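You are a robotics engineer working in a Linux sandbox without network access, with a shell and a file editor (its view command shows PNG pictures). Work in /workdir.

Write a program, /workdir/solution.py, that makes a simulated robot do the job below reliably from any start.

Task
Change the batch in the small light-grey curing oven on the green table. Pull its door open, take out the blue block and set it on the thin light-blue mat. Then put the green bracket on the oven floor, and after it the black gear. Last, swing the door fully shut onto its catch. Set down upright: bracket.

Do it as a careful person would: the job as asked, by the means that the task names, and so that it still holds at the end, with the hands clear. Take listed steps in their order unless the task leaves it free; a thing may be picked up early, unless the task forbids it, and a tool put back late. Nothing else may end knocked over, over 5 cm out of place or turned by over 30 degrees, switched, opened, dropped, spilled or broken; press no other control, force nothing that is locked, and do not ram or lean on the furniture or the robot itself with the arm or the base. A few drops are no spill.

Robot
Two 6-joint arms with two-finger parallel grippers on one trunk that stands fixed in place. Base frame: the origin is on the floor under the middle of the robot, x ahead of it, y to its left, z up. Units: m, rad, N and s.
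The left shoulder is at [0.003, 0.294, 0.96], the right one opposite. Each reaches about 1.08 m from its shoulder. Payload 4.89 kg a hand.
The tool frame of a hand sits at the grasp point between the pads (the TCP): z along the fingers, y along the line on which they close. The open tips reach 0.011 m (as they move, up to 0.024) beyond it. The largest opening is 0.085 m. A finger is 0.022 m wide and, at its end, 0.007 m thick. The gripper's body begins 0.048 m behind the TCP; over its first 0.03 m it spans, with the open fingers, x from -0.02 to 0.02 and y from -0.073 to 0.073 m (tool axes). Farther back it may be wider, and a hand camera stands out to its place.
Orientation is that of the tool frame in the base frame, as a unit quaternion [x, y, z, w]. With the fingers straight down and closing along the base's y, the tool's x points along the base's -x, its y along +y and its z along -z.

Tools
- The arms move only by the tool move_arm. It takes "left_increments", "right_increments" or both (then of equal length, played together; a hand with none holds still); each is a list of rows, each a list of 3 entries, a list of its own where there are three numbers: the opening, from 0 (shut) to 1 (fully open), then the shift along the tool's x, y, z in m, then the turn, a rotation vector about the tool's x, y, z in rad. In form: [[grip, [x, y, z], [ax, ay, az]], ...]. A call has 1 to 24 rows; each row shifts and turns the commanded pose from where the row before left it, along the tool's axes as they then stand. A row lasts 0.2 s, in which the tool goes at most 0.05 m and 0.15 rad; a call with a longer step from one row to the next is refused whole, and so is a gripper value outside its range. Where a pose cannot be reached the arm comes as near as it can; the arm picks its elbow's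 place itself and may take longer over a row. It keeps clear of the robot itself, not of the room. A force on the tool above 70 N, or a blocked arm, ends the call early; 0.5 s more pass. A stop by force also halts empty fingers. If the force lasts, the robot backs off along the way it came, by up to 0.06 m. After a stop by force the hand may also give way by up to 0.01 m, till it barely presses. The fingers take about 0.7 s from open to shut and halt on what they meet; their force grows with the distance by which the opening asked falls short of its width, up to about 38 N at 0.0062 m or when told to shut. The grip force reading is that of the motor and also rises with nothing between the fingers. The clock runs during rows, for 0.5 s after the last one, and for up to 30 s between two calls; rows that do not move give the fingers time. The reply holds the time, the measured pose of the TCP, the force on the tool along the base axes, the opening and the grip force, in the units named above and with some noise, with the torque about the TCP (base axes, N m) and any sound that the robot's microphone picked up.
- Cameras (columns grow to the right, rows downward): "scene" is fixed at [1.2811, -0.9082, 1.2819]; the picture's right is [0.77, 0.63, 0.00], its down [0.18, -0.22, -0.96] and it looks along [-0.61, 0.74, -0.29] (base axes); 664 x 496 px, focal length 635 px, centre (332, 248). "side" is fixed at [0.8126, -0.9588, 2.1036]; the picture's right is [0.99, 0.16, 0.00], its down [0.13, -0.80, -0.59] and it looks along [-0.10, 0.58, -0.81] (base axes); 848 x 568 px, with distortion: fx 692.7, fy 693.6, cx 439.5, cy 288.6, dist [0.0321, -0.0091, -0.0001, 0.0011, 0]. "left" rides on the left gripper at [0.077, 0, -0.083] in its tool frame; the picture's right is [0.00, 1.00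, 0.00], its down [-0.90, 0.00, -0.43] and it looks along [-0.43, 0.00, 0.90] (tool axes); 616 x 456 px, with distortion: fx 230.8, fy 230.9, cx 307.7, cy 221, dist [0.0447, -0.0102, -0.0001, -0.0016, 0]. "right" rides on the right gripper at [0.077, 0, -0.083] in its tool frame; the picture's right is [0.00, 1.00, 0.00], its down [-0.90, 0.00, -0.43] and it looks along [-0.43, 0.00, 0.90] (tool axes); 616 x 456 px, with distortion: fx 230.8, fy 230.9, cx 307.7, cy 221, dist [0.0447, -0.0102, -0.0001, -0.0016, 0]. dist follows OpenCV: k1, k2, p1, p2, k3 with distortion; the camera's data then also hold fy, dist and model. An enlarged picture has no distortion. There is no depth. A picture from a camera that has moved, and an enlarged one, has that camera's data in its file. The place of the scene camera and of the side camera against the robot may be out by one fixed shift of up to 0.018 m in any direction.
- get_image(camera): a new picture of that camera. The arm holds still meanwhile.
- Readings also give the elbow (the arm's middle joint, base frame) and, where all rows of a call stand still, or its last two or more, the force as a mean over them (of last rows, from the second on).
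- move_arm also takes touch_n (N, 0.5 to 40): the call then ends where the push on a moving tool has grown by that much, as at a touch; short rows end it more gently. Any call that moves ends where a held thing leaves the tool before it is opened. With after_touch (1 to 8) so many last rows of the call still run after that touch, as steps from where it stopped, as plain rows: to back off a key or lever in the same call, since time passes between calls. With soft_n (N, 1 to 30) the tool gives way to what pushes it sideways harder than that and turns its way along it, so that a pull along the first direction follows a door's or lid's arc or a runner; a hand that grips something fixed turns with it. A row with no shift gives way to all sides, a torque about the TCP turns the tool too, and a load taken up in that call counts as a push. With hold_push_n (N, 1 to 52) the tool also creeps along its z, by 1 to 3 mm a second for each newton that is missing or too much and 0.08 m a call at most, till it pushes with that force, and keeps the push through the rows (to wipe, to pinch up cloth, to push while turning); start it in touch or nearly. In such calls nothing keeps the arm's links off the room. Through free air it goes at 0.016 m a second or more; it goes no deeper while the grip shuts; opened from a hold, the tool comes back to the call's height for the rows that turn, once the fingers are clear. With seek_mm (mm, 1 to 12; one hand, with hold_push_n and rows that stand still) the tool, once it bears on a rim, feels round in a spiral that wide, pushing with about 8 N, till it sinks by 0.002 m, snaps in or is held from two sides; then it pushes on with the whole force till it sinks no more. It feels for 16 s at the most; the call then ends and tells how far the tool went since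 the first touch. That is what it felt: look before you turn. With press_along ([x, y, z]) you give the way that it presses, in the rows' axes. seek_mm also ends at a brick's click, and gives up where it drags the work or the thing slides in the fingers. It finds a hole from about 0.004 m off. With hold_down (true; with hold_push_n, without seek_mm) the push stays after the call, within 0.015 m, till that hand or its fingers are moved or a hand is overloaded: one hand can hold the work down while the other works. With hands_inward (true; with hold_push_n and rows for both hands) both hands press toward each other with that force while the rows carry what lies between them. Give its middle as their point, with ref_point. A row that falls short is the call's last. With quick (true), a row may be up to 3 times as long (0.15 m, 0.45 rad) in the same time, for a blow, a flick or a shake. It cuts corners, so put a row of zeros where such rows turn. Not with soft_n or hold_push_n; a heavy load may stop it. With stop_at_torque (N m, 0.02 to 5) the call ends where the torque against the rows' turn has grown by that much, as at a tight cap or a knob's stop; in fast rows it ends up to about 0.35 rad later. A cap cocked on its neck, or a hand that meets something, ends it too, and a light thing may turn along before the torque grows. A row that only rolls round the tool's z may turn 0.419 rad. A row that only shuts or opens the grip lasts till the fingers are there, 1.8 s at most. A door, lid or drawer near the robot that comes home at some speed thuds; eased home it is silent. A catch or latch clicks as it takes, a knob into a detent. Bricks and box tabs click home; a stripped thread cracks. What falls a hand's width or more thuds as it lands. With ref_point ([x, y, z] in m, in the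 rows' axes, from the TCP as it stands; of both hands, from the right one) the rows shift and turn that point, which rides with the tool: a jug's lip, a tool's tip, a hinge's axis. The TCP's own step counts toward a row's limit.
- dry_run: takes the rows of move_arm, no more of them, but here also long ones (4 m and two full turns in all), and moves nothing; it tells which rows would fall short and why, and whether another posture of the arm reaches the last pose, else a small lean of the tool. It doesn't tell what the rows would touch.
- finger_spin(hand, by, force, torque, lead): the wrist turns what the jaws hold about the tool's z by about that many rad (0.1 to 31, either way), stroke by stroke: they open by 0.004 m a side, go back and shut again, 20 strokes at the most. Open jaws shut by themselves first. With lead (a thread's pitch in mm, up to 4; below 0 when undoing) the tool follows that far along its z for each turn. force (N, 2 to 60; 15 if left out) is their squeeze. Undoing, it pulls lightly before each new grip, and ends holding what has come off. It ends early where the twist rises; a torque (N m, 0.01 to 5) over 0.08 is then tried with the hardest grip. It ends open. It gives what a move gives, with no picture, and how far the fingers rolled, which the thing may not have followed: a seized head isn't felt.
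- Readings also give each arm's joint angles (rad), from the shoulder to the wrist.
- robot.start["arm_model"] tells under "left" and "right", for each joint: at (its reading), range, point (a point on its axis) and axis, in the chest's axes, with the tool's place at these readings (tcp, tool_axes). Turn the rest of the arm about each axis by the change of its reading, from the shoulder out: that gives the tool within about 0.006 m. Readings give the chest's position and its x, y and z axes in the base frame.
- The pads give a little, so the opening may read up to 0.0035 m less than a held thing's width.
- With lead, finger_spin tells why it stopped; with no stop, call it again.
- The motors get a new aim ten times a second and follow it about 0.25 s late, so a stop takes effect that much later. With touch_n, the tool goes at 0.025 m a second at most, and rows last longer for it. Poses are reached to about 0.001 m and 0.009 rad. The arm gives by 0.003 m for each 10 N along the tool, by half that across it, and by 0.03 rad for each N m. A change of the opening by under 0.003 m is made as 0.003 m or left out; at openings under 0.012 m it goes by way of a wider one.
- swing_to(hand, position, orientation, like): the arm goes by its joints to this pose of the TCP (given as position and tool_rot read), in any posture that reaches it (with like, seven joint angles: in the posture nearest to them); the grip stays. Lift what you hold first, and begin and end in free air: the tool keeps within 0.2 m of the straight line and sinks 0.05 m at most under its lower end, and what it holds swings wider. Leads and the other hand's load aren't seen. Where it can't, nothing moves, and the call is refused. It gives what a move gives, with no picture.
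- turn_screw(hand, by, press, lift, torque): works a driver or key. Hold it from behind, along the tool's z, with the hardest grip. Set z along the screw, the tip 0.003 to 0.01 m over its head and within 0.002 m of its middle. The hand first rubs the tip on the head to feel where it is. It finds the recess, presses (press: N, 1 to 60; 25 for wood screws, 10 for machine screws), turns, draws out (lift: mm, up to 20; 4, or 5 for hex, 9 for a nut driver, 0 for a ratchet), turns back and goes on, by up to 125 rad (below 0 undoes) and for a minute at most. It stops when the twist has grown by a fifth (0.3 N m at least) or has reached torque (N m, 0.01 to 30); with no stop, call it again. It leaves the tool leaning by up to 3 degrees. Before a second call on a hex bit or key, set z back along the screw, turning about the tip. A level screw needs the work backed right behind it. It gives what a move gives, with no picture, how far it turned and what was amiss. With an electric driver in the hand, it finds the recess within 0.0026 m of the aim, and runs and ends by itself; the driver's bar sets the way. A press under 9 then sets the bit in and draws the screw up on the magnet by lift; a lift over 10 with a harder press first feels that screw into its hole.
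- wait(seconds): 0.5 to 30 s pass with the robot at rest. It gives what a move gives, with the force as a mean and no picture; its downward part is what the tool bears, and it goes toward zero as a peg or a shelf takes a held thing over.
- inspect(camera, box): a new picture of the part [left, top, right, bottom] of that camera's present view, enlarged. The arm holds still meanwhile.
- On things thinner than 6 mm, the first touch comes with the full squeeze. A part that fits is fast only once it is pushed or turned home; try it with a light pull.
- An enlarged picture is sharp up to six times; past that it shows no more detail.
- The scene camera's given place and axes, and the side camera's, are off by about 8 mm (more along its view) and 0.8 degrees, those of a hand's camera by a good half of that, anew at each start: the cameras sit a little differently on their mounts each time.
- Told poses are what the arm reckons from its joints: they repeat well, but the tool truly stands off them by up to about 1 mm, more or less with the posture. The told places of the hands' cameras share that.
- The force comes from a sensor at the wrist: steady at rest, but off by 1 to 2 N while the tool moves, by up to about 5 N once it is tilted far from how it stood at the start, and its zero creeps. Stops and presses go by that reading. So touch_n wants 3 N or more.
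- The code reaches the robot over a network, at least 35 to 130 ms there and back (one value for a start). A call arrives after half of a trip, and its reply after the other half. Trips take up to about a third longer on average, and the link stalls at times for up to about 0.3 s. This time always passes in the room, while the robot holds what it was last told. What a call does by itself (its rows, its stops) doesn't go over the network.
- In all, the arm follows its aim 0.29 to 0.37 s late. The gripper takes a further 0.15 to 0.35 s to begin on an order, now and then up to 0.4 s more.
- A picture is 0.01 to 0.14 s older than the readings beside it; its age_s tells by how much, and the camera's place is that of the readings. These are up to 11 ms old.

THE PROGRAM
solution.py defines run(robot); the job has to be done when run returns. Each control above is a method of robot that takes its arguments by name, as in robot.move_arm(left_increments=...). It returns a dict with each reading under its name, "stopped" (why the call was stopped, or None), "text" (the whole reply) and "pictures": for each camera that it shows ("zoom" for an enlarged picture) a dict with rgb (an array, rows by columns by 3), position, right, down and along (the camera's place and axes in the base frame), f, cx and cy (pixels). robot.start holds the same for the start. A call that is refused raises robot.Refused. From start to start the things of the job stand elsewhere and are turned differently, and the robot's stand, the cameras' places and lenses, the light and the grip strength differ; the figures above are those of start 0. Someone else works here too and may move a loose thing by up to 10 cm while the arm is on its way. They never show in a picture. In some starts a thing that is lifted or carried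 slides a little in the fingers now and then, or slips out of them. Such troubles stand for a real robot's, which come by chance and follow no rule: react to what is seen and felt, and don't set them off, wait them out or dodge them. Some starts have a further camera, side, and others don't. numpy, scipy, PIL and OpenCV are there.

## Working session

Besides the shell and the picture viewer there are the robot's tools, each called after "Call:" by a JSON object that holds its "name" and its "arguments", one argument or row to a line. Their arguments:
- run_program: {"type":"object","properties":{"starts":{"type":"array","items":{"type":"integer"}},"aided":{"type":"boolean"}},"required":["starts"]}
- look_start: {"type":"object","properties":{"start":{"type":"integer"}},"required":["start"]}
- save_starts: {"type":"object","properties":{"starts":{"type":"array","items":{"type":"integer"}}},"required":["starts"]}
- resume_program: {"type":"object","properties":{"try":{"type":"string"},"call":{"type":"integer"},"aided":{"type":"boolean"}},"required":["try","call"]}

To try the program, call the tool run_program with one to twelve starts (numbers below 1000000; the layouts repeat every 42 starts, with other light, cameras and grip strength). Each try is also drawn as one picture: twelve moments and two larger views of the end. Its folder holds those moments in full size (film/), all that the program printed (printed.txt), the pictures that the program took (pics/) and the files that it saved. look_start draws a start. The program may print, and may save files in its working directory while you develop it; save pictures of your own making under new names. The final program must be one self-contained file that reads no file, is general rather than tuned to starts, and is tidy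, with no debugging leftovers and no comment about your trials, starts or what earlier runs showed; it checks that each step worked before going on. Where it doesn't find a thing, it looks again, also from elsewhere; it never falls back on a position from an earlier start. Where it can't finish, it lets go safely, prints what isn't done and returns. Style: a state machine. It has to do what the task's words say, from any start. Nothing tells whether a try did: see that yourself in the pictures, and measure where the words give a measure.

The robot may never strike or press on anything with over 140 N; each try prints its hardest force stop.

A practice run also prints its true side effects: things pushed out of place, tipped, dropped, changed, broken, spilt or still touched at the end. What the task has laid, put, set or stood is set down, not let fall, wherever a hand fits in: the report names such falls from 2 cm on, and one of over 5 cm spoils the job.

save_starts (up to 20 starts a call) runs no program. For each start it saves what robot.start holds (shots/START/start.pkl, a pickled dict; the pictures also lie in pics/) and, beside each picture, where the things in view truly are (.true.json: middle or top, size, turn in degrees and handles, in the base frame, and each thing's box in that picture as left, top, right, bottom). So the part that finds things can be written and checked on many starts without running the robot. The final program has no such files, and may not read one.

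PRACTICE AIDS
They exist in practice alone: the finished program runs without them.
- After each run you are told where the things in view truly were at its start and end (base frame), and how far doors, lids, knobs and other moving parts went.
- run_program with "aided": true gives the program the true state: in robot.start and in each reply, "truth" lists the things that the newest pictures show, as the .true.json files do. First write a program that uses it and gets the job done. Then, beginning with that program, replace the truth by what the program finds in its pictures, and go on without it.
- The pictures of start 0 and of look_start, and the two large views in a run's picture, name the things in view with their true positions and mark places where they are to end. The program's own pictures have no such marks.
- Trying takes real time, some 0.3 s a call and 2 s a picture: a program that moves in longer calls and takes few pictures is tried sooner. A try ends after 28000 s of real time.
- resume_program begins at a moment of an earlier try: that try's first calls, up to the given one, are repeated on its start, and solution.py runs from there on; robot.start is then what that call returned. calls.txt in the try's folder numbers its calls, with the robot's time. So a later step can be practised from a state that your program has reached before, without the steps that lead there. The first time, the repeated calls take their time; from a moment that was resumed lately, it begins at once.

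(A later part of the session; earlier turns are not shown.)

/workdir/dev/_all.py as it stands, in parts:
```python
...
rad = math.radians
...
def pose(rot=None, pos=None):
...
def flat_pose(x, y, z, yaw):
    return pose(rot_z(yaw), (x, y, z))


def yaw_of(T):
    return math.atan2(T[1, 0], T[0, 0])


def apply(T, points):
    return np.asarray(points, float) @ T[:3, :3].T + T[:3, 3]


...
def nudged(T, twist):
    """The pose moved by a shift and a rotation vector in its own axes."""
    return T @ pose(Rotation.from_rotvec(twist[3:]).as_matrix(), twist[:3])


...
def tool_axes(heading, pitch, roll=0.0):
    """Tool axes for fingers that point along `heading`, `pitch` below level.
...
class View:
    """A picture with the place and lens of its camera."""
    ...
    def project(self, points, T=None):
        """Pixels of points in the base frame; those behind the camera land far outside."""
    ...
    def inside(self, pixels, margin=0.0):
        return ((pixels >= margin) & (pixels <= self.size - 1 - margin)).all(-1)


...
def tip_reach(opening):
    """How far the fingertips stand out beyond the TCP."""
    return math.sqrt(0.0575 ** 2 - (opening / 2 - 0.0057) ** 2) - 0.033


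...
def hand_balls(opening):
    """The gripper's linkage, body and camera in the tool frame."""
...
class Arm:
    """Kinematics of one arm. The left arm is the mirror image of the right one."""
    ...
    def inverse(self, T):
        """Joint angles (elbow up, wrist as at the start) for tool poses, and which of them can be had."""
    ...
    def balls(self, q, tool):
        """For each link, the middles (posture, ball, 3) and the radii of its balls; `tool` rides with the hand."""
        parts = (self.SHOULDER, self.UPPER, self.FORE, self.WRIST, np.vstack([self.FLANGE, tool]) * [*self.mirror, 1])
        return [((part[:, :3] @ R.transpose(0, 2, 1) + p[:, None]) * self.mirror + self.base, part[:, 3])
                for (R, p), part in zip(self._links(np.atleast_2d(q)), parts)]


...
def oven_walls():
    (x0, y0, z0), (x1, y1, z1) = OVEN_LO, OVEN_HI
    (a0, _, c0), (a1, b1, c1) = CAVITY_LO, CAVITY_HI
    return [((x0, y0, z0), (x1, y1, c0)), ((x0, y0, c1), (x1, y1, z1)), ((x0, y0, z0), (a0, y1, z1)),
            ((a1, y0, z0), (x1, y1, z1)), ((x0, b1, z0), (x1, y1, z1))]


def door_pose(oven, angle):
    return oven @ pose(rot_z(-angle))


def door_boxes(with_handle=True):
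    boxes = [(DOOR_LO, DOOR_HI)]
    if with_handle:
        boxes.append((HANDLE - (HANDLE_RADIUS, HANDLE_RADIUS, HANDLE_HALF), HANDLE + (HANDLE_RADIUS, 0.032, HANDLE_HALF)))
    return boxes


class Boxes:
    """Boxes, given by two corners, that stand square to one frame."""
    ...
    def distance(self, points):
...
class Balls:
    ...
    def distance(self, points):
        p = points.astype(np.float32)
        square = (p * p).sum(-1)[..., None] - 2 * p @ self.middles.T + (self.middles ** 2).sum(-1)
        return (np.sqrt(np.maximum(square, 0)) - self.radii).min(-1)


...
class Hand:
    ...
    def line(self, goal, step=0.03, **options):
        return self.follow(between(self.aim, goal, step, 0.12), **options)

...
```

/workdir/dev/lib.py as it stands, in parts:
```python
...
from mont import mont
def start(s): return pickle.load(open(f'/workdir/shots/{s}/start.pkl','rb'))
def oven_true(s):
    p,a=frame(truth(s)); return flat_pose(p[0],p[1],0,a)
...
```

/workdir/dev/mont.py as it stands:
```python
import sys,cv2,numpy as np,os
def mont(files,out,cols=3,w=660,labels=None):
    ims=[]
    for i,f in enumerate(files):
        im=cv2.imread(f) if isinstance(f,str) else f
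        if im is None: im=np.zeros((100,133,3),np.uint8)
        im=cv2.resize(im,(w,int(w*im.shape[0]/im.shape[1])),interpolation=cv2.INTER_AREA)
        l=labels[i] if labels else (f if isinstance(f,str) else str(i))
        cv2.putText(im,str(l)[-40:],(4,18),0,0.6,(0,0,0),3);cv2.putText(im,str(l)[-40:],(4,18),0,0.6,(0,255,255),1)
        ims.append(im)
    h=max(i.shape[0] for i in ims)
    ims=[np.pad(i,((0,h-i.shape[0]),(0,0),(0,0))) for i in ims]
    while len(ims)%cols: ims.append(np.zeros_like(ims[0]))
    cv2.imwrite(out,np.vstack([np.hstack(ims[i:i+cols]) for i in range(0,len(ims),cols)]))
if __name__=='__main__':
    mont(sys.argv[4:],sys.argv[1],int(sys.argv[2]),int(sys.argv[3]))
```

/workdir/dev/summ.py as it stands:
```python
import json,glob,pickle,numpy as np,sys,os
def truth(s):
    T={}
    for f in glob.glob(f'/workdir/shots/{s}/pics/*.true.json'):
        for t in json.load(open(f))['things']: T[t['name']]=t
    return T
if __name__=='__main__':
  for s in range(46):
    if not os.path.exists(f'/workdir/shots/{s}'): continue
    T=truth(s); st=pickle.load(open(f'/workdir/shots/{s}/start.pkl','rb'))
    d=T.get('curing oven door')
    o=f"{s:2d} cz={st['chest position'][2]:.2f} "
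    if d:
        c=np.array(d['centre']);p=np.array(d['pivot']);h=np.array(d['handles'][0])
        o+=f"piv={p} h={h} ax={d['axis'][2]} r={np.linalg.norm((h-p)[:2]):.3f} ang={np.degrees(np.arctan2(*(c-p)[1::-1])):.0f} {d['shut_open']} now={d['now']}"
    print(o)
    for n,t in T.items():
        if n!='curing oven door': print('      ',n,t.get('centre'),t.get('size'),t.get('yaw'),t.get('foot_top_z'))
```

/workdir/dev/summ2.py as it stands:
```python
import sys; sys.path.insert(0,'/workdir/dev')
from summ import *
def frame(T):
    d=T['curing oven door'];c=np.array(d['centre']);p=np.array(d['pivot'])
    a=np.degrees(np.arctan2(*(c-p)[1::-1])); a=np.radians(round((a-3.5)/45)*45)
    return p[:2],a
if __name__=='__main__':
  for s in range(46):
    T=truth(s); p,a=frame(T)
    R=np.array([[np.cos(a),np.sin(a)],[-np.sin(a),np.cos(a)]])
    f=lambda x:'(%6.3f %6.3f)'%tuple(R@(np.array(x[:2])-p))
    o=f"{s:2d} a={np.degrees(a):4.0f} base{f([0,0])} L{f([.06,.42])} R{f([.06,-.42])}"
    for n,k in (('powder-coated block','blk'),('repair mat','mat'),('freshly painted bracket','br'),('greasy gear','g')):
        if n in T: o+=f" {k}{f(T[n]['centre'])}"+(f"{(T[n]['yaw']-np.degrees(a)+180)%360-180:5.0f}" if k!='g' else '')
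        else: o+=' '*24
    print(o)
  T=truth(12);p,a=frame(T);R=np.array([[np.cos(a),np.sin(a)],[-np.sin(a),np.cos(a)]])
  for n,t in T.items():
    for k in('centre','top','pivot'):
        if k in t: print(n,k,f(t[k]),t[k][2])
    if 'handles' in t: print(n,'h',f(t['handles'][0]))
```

Call:
{"name": "resume_program", "arguments": {
  "try": "runs/010_start2",
  "call": 49,
  "aided": true
}}

```text
start 2: the program ran to its end; ended at 85 s after 27 calls; force stops 1, the hardest at 78 N; side effects: none; picture: runs/011_start2/film.png
truly, at the start (base frame, m): curing oven door middle [0.609, -0.002, 1.049], turned to 0.0 degrees (shut 0.0, open 105.0); powder-coated block middle [0.801, 0.176, 0.952], turned -94.0 degrees; repair mat middle [0.448, -0.109, 0.901], turned 135.0 degrees; freshly painted bracket middle [0.678, -0.369, 0.93], turned 17.0 degrees; greasy gear middle [0.849, -0.183, 0.922], turned 45.0 degrees; strap buckle middle [0.389, -0.147, 0.909], turned 143.0 degrees; curing oven dial middle [0.75, -0.142, 1.03], turned to -0.0 degrees (shut 0.0, open 270.0); wooden box corner middle [0.812, -0.289, 0.935], turned -45.0 degrees
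truly, at the end (base frame, m): curing oven door middle [0.38, 0.004, 1.049], turned to 99.8 degrees (shut 0.0, open 105.0); powder-coated block middle [0.721, 0.071, 0.952], turned -128.0 degrees; repair mat middle [0.448, -0.109, 0.901], turned 135.0 degrees; freshly painted bracket middle [0.678, -0.369, 0.93], turned 17.0 degrees; floor of the curing oven top [0.721, 0.099, 0.94], turned -45.0 degrees; greasy gear middle [0.849, -0.183, 0.922], turned 45.0 degrees; curing oven dial middle [0.75, -0.142, 1.03], turned to -0.0 degrees (shut 0.0, open 270.0); assembly table left top drawer middle [0.63, -0.191, 0.786], slid to 0.0 (shut 0.0, open 0.383); wooden box corner middle [0.812, -0.289, 0.935], turned -45.0 degrees; glue gun trigger middle [1.041, -0.204, 0.995], slid to -0.0 (shut 0.0, open 0.003); glue gun middle [1.039, -0.205, 0.977], turned -45.0 degrees; glue gun switch middle [1.058, -0.187, 1.063], turned to -0.0 degrees (shut 0.0, open 50.0); strap buckle middle [0.389, -0.147, 0.909], turned 143.0 degrees; glue stick middle [1.11, -0.135, 1.035], slid to 0.0 (shut 0.0, open 0.045); assembly table left second drawer middle [0.63, -0.191, 0.686], slid to 0.0 (shut 0.0, open 0.383); glue gun cord middle [1.154, -0.064, 0.911]
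truly, parts that move: curing oven door turns from 0 (shut) to 105 (open) degrees: 0 at the start, 0 to 99.8 on the way, 99.8 at the end; curing oven dial turns from 0 (shut) to 270 (open) degrees: -0 at the start, -0 to -0 on the way, -0 at the end; assembly table left top drawer slides from 0 (shut) to 383 (open) mm: 0 at the start, 0 to 0 on the way, 0 at the end; assembly table left second drawer slides from 0 (shut) to 383 (open) mm: 0 at the start, 0 to 0 on the way, 0 at the end; glue stick slides from 0 (shut) to 45 (open) mm: 0 at the start, 0 to 0 on the way, 0 at the end; glue gun trigger slides from 0 (shut) to 3 (open) mm: -0 at the start, -0 to -0 on the way, -0 at the end; glue gun switch turns from 0 (shut) to 50 (open) degrees: -0 at the start, -0 to -0 on the way, -0 at the end
powder-coated block [0.16  0.124 0.952] 311 tilt 0
gaps [0.04498052 0.02368953 0.00537455]
  [3] t=62.0 r n=1  off=0.4mm/0.002 F=[ 1.6 -0.6 -1.6] w=0.0000 gf=20.3  
  [4] t=63.2 r n=3  off=0.6mm/0.005 F=[ 1.1 -0.9 -0.2] w=0.0000 gf=20.6  
  [5] t=64.7 r n=4  off=0.5mm/0.005 F=[0.9 0.  0.2] w=0.0000 gf=19.9  
  [6] t=66.0 r n=3  off=0.5mm/0.007 F=[ 0.7 -0.4 -0.7] w=0.0000 gf=19.8  
  [7] t=67.5 r n=4  off=0.6mm/0.006 F=[ 0.8 -0.6 -1.2] w=0.0000 gf=20.6  
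want 291.0 [0.172 0.132 0.952]
powder-coated block [0.175 0.134 0.952] 299 tilt 0
  [9] t=69.0 r n=4  off=0.7mm/0.006 F=[ 0.6  0.4 -0.6] w=0.0000 gf=20.8  
want 271.0 [0.185 0.134 0.952]
powder-coated block [0.195 0.14  0.952] 286 tilt 0
  [11] t=70.6 r n=4  off=0.8mm/0.006 F=[ 1.2 -0.1 -1. ] w=0.0000 gf=20.2  
want 251.0 [0.199 0.132 0.952]
powder-coated block [0.218 0.141 0.952] 274 tilt 0
  [13] t=71.5 r n=1  off=0.6mm/0.006 F=[ 1.5 -1.4 -1.4] w=0.0000 gf=20.2  
  [14] t=72.6 r n=2  off=0.6mm/0.006 F=[ 1.1 -1.2 -0.9] w=0.0000 gf=20.1  
powder-coated block [0.218 0.141 0.952] 274 tilt 0
gaps [-0.02228448 -0.02170282  0.00537455]
  [16] t=73.5 r n=1  off=0.5mm/0.005 F=[ 1.6  0.4 -0.6] w=0.0000 gf=20.3  
  [17] t=75.4 r n=3  off=31.7mm/0.061 F=[-1.8  1.3 -0.2] w=0.0000 gf=20.8 stopped in row 3 (right hand): the force on the tool passed its limit  ['stops so far: 1, the hardest at 78 N']
  [18] t=77.1 r n=5  off=39.0mm/0.093 F=[-42.4  33.2  30.4] w=0.0000 gf=20.1  ['stops so far: 1, the hardest at 78 N']
  [19] t=78.2 r n=2  off=28.9mm/0.097 F=[-36.   33.1  35. ] w=0.0000 gf=20.0  ['stops so far: 1, the hardest at 78 N']
  [20] t=79.7 r n=4  off=20.3mm/0.034 F=[-8.9 -2.  32.1] w=0.0000 gf=17.0  ['stops so far: 1, the hardest at 78 N']
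want 289.0 [0.208 0.139 0.952]
powder-coated block [0.214 0.143 0.952] 275 tilt 0
  [22] t=81.2 r n=4  off=19.5mm/0.042 F=[ 3.8 -1.9 34. ] w=0.0000 gf=16.9  ['stops so far: 1, the hardest at 78 N']
want 304.0 [0.198 0.135 0.952]
powder-coated block [0.195 0.144 0.952] 277 tilt 0
  [24] t=82.8 r n=4  off=19.3mm/0.045 F=[ 6.3 -1.6 35.6] w=0.0000 gf=16.9  ['stops so far: 1, the hardest at 78 N']
want 319.0 [0.19  0.128 0.952]
powder-coated block [0.175 0.139 0.952] 277 tilt 0
  [26] t=83.7 r n=1  off=20.7mm/0.037 F=[-9.6 -5.3 35.4] w=0.0000 gf=16.7  ['stops so far: 1, the hardest at 78 N']
  [27] t=84.8 r n=2  off=2.5mm/0.017 F=[ 1.  -0.2 -1.5] w=0.0000 gf=20.4  ['stops so far: 1, the hardest at 78 N']
powder-coated block [0.177 0.141 0.952] 277 tilt 0
```

```bash
cd /workdir/dev && cat > t5.py <<'EOF'
from lib import *
import collections
D=collections.defaultdict(dict)
for s in sorted(int(x) for x in os.listdir('/workdir/shots')):
    T=truth(s);O=oven_true(s)
    for n,t in T.items():
        if 'size' in t and 'centre' in t:
            p=apply(np.linalg.inv(O),t['centre'])
            D[n][s%42]=(p[0],p[1],(t['yaw']-np.degrees(yaw_of(O))+180)%360-180,t['size'],t.get('foot_top_z'),t.get('tilt'))
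for n,d in D.items():
    a=np.array([v[:3] for v in d.values()])
    print(n,len(d),a.min(0).round(2),a.max(0).round(2),{tuple(v[3]) for v in d.values()},{tuple(v[4]) for v in d.values()} if len({tuple(v[4]) for v in d.values()})<6 else '', {v[5] for v in d.values()})
im=np.full((7*280,6*330,3),255,np.uint8)
for l in range(42):
    ox,oy=(l%6)*330,(l//6)*280
    f=lambda x,y:(int(ox+(x+.15)*290),int(oy+(0.42-y)*290))
    cv2.rectangle(im,f(0,.02),f(.4,.38),(0,0,0),1);cv2.line(im,f(-.04,-.317),f(.95,-.317),(0,128,0),1);cv2.putText(im,str(l),f(-.14,.35),0,.6,(0,0,255),2)
    cv2.ellipse(im,f(0,0),(int(.3*290),)*2,0,0,100,(200,200,200),1)
    for n,d in D.items():
        if l in d:
            x,y,yaw,sz,_,_=d[l];T=flat_pose(x,y,0,rad(yaw))
            P=apply(T,[(a*sz[0]/2,b*sz[1]/2,0) for a,b in((1,1),(1,-1),(-1,-1),(-1,1))])
            col=(0,160,0) if 'bracket' in n else (0,0,0) if 'gear' in n else (255,0,0) if 'block' in n else (200,200,0) if 'mat' in n else (0,100,200)
            if x<.95 and x>-.15:
                if 'gear' in n: cv2.circle(im,f(x,y),8,col,-1)
                else: cv2.polylines(im,[np.array([f(*p[:2]) for p in P])],True,col,1)
                if 'bracket' in n: cv2.line(im,f(*P[0,:2]),f(*P[1,:2]),col,3)
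cv2.imwrite('m1.png',im)
EOF
python3 t5.py
```

```text
repair mat 42 [ 6.0e-02 -2.2e-01 -1.8e+02] [  0.25  -0.17 106.  ] {(0.25, 0.4, 0.003)} {(0.9, 0.903)} {0}
freshly painted bracket 42 [   0.29   -0.3  -175.  ] [ 7.80e-01 -1.50e-01  1.79e+02] {(0.1, 0.05, 0.06)} {(0.9, 0.96)} {0}
greasy gear 42 [   0.26   -0.28 -167.  ] [7.40e-01 7.00e-02 1.77e+02] {(0.059, 0.059, 0.04)} {(0.9, 0.94), (0.899, 0.944)} {0, 3}
strap buckle 41 [ 5.00e-02 -2.50e-01 -1.72e+02] [  0.32  -0.14 114.  ] {(0.126, 0.023, 0.013)} {(0.903, 0.916)} {0}
powder-coated block 39 [ 6.00e-02  7.00e-02 -1.56e+02] [  0.25   0.28 174.  ] {(0.09, 0.05, 0.025)} {(0.94, 0.965)} {0}
wooden box corner 7 [ 0.45 -0.05  0.  ] [ 0.63 -0.05  0.  ] {(0.12, 0.08, 0.07)} {(0.9, 0.97)} {0}
cable joint clamped in its holder 1 [ 0.78 -0.07  0.  ] [ 0.78 -0.07  0.  ] {(0.14, 0.05, 0.046)} {(0.9, 0.946)} {0}
```

View /workdir/dev/m1.png

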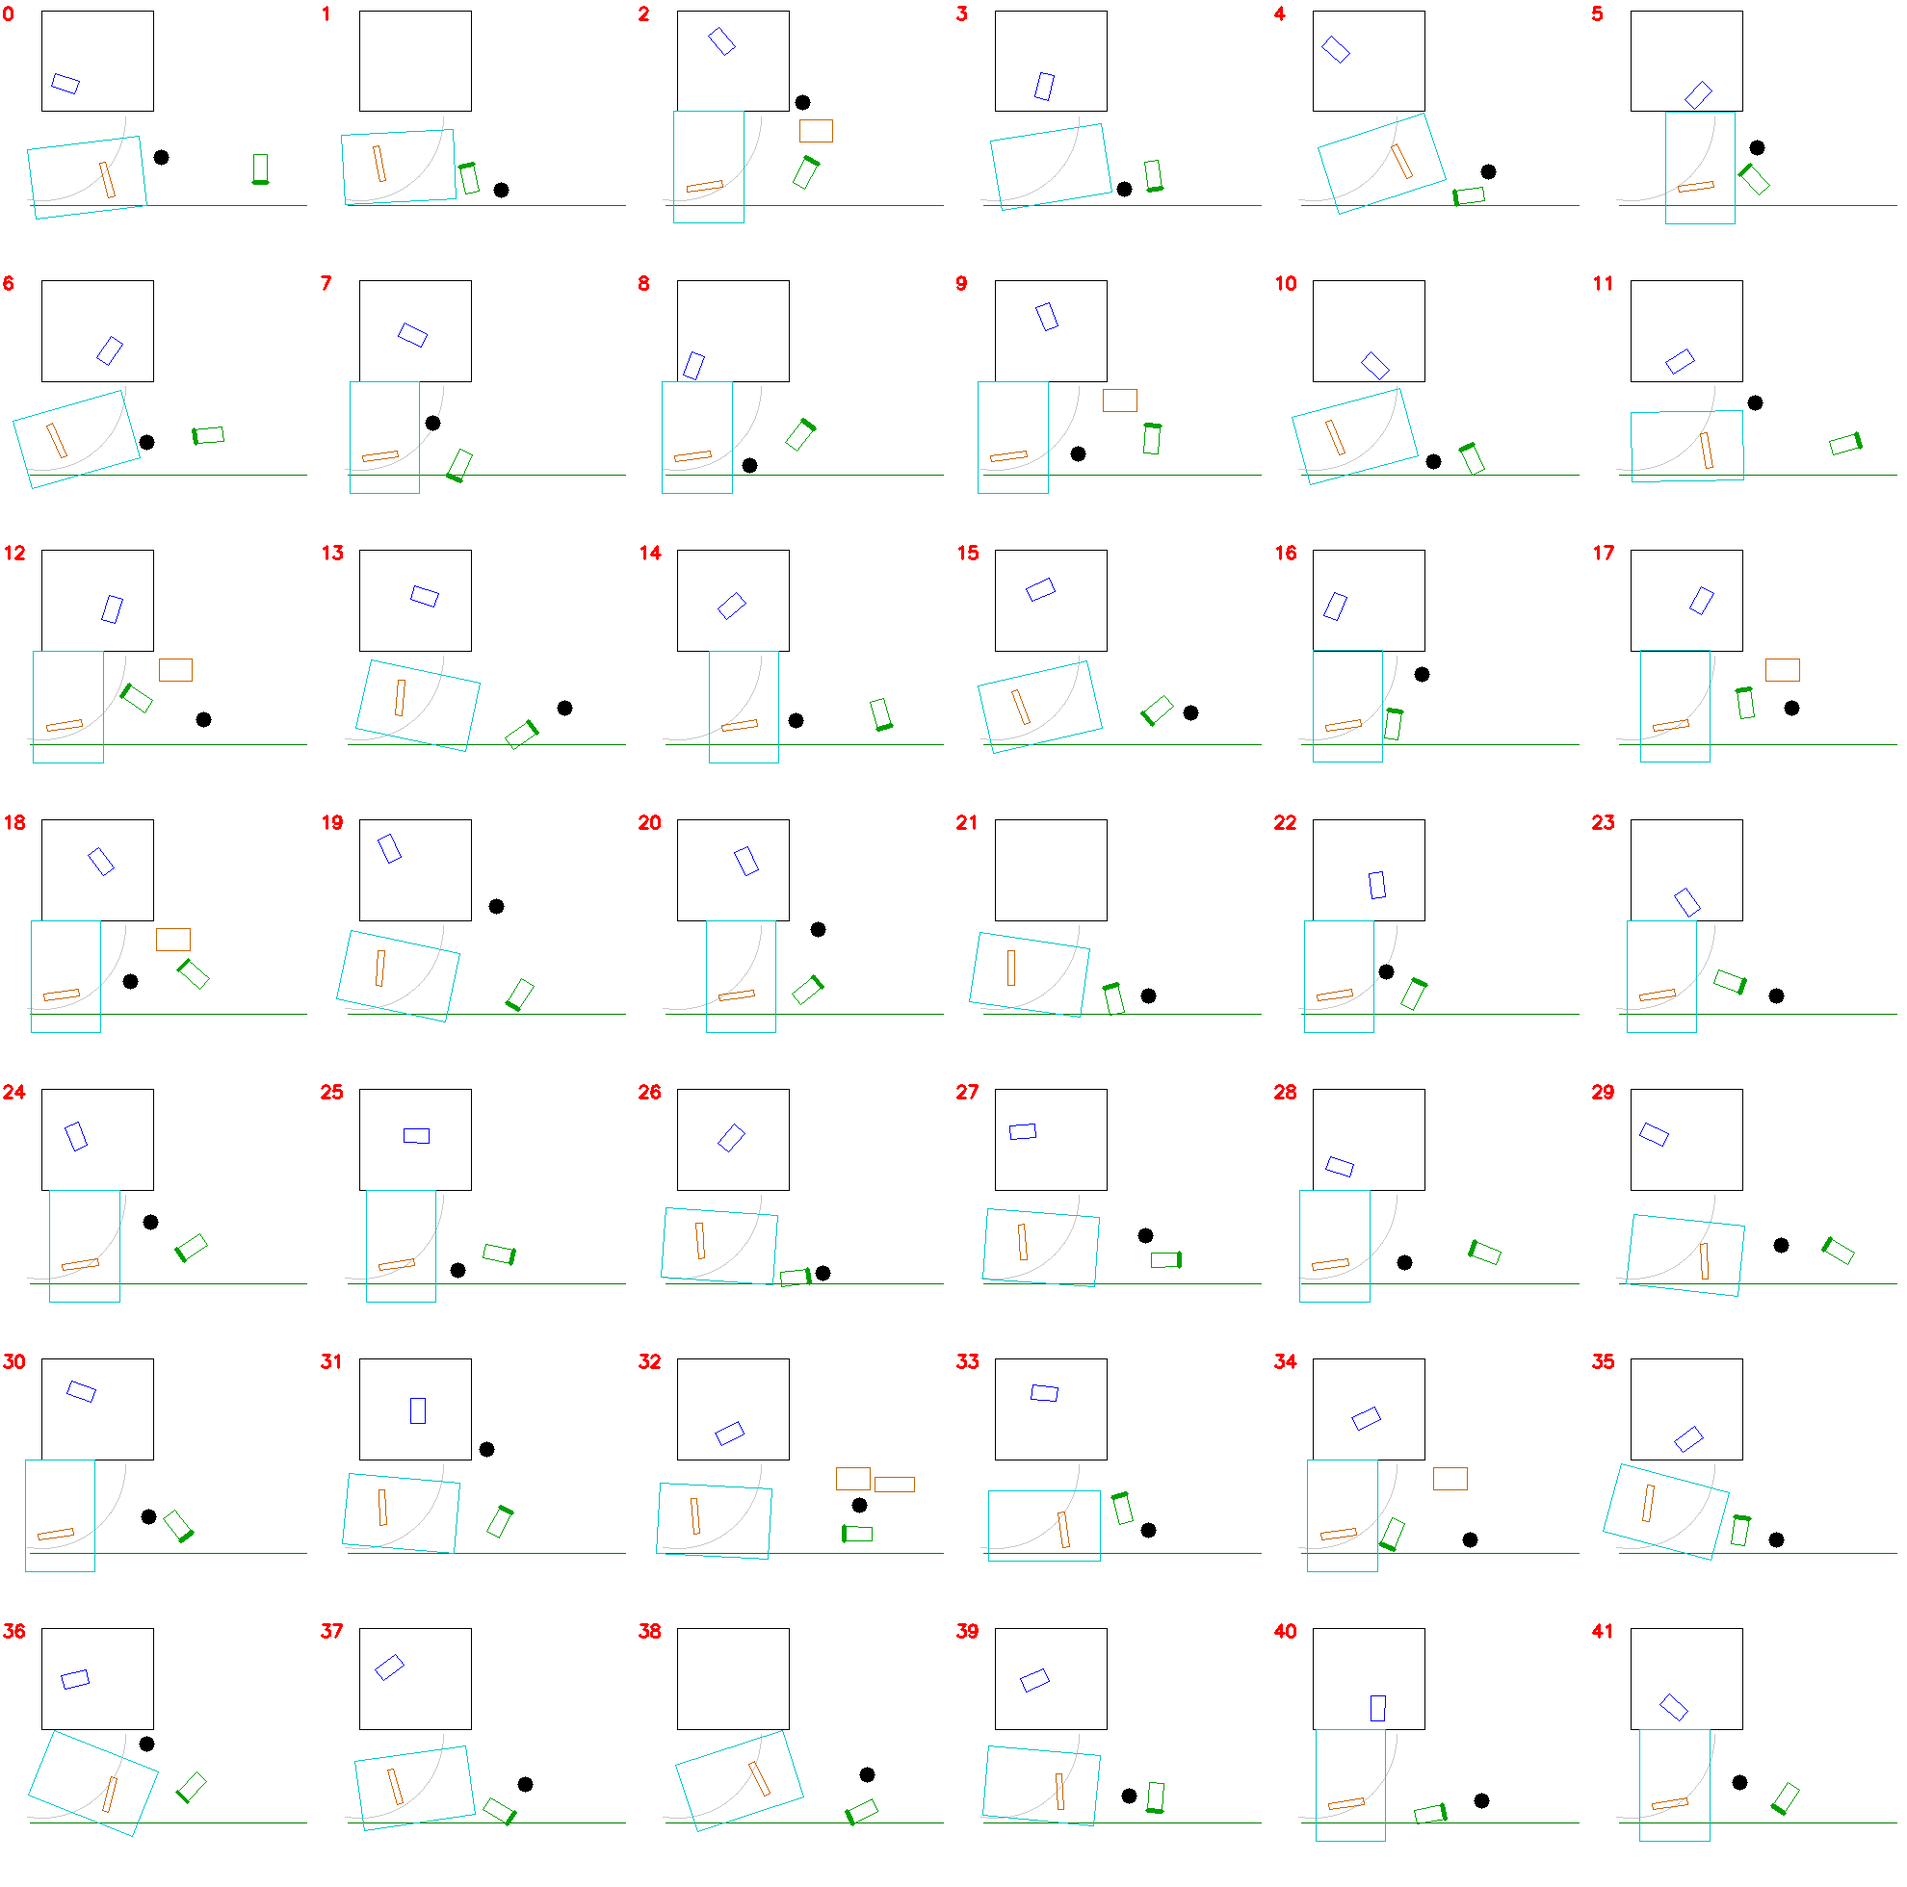

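```bash
cd /workdir && python3 dev/mont.py dev/m1.png 4 480 $(for s in 0 3 7 11 14 19 20 26 31 32 38 40; do echo shots/$s/pics/000_right.png; done) && python3 dev/mont.py dev/m2.png 3 640 $(for s in 0 2 3 7 11 14 19 20 26 31 32 38 40 41; do ls shots/$s/pics/000_side.png 2>/dev/null; done | head -9)
```

```text
(no output)
```

View /workdir/dev/m1.png

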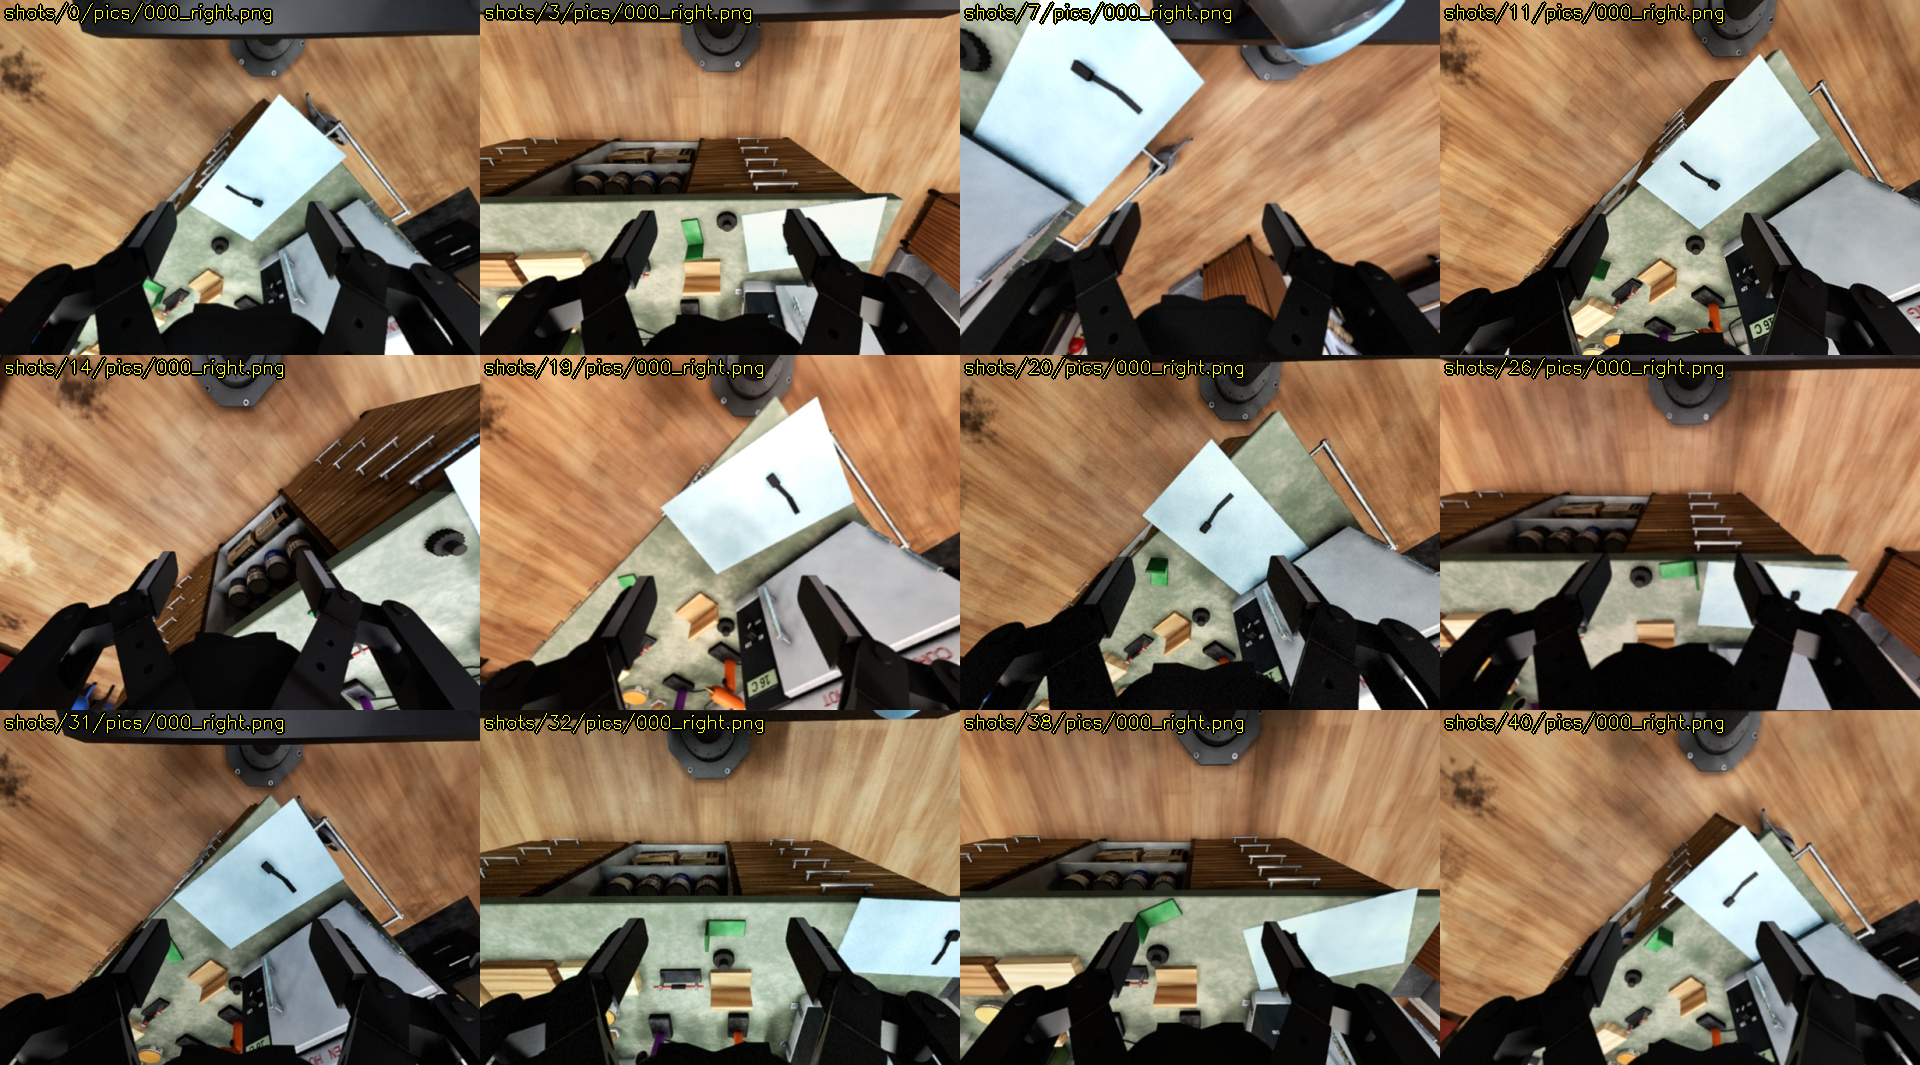

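View /workdir/dev/m2.png

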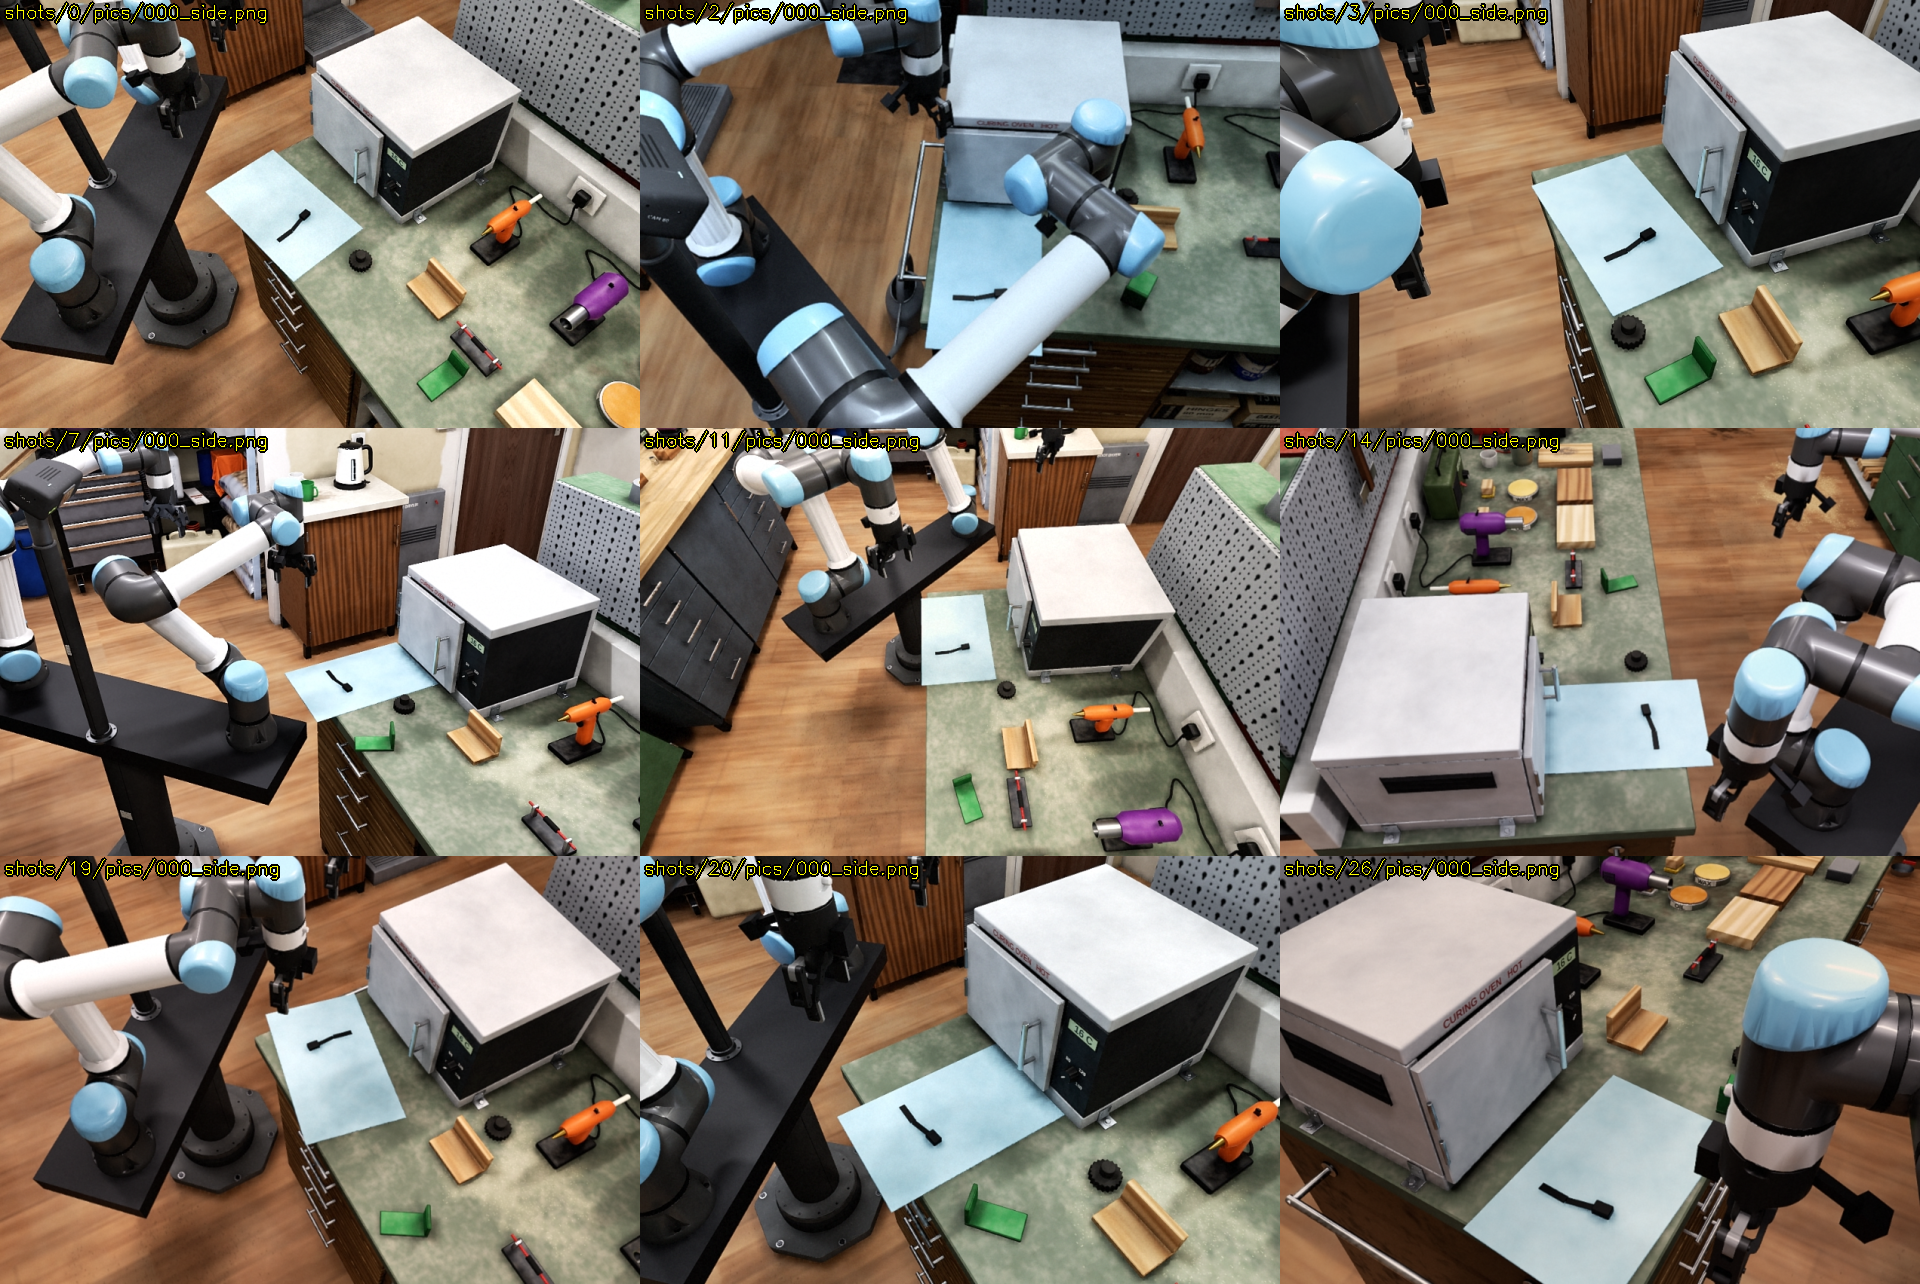

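```bash
cd /workdir/dev && cat > t6.py <<'EOF'
from lib import *
st=start(2);O=oven_true(2);a=Arm('right',st)
def tip(p,hd,pitch): return nudged(O@pose(tool_axes(rad(hd),rad(pitch)),p),np.array([0.011,0,-tip_reach(0),0,0,0]))
names=['floor','lintel','left','right','back','door','handle']
obs=[Boxes(O,[b]) for b in oven_walls()]+[Boxes(door_pose(O,rad(100)),[b]) for b in door_boxes()]
for T in (tip((0.1817,0.247,0.975),100,30),tip((0.254,0.175,0.98),100,35),tip((0.262,0.172,0.945),100,35)):
    q=a.inverse(T)[0];print(q.round(2))
    for ln,(C,r) in zip('shoulder upper fore wrist tool'.split(),a.balls(q,hand_balls(0))):
        for n,o in zip(names,obs):
            d=o.distance(C)[0]-r
            if d.min()<0.015: print(ln,d.argmin(),n,d.min().round(4),apply(np.linalg.inv(O),C[0,d.argmin()]).round(3),r[d.argmin()])
EOF
python3 t6.py; ls ../runs/011_start2/film; python3 mont.py m1.png 2 900 $(ls ../runs/011_start2/film/*.png | tail -6 | head -4)
```

```text
[[0.37 0.84 1.29 3.09 1.07 2.82]]
tool 0 lintel 0.0 [2.250e-01 1.000e-03 1.132e+00] 0.043
[[0.24 0.7  1.46 2.98 1.   2.67]]
tool 3 lintel 0.0125 [ 0.285 -0.003  1.12 ] 0.043
tool 4 right -0.027 [0.282 0.015 1.107] 0.043
[[0.23 0.75 1.48 3.04 0.99 2.66]]
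tool 5 right -0.0331 [0.287 0.03  1.06 ] 0.043
00_30s.png
01_36s.png
02_42s.png
03_48s.png
04_54s.png
05_60s.png
06_60s.png
07_66s.png
08_72s.png
09_77s.png
10_83s.png
11_85s.png
```

View /workdir/runs/011_start2/film.png

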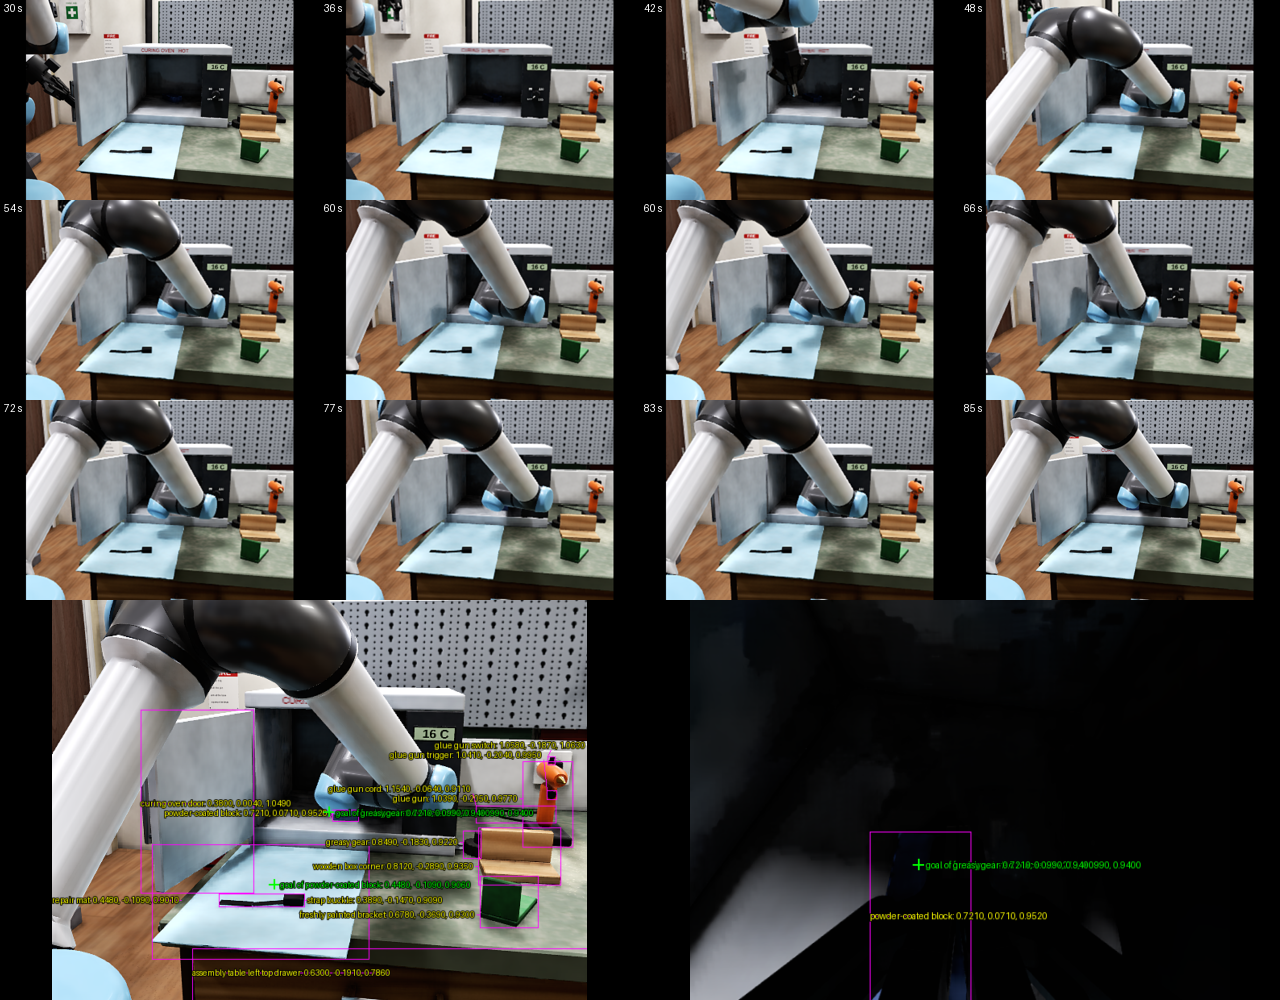

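```bash
cd /workdir/dev && cat > t7.py <<'EOF'
from lib import *
def prism(r,z0,z1,n=24):
    a=np.arange(n)*2*np.pi/n
    return np.array([(r*np.cos(t),r*np.sin(t),z) for z in (z0,z1) for t in a])
def corners(lo,hi):
    import itertools
    return np.array(list(itertools.product(*zip(lo,hi))))
BR=[corners((-.05,-.025,0),(.05,.025,.008)),corners((.042,-.025,0),(.05,.025,.06))]
GE=[prism(.0295,0,.02),prism(.012,.02,.04)]
C=[]
for s in sorted(int(x) for x in os.listdir('/workdir/shots')):
    st=start(s);T=truth(s)
    for c in st['pictures']:
        v=View(st['pictures'][c],c)
        for n,parts in(('freshly painted bracket',BR),('greasy gear',GE)):
            if n in T:
                p=np.array(T[n]['centre']);px=v.project(p)
                if v.inside(px,60) and (c in('scene','side') or px[1]<220): C.append((n,v.f[0]/np.linalg.norm(p-v.T[:3,3]),s,c))
ims=[]
for n,parts in(('freshly painted bracket',BR),('greasy gear',GE)):
    for _,sc,s,c in sorted([x for x in C if x[0]==n],key=lambda x:-x[1])[:8]:
        v=View(start(s)['pictures'][c],c);t=truth(s)[n];P=flat_pose(t['centre'][0],t['centre'][1],.9,rad(t['yaw']))
        px=v.project(np.array(t['centre']));h=int(sc*(.075 if parts is BR else .05));x0,y0=int(px[0])-h,int(px[1])-h
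        k=400/(2*h);M=np.array([[k,0,-(x0-.5)*k-.5],[0,k,-(y0-.5)*k-.5]])
        im=cv2.warpAffine(v.rgb[:,:,::-1],M,(400,400),flags=cv2.INTER_CUBIC);im=(255*(im/255.)**.7).astype(np.uint8)
        for part in parts:
            q=v.project(apply(P,part))@M[:,:2].T+M[:,2]
            cv2.polylines(im,[cv2.convexHull(q.astype(np.float32)).round().astype(np.int32)],True,(0,0,255),1)
        ims.append(im)
mont(ims,'m1.png',4,400)
EOF
python3 t7.py
```

```text
(no output)
```

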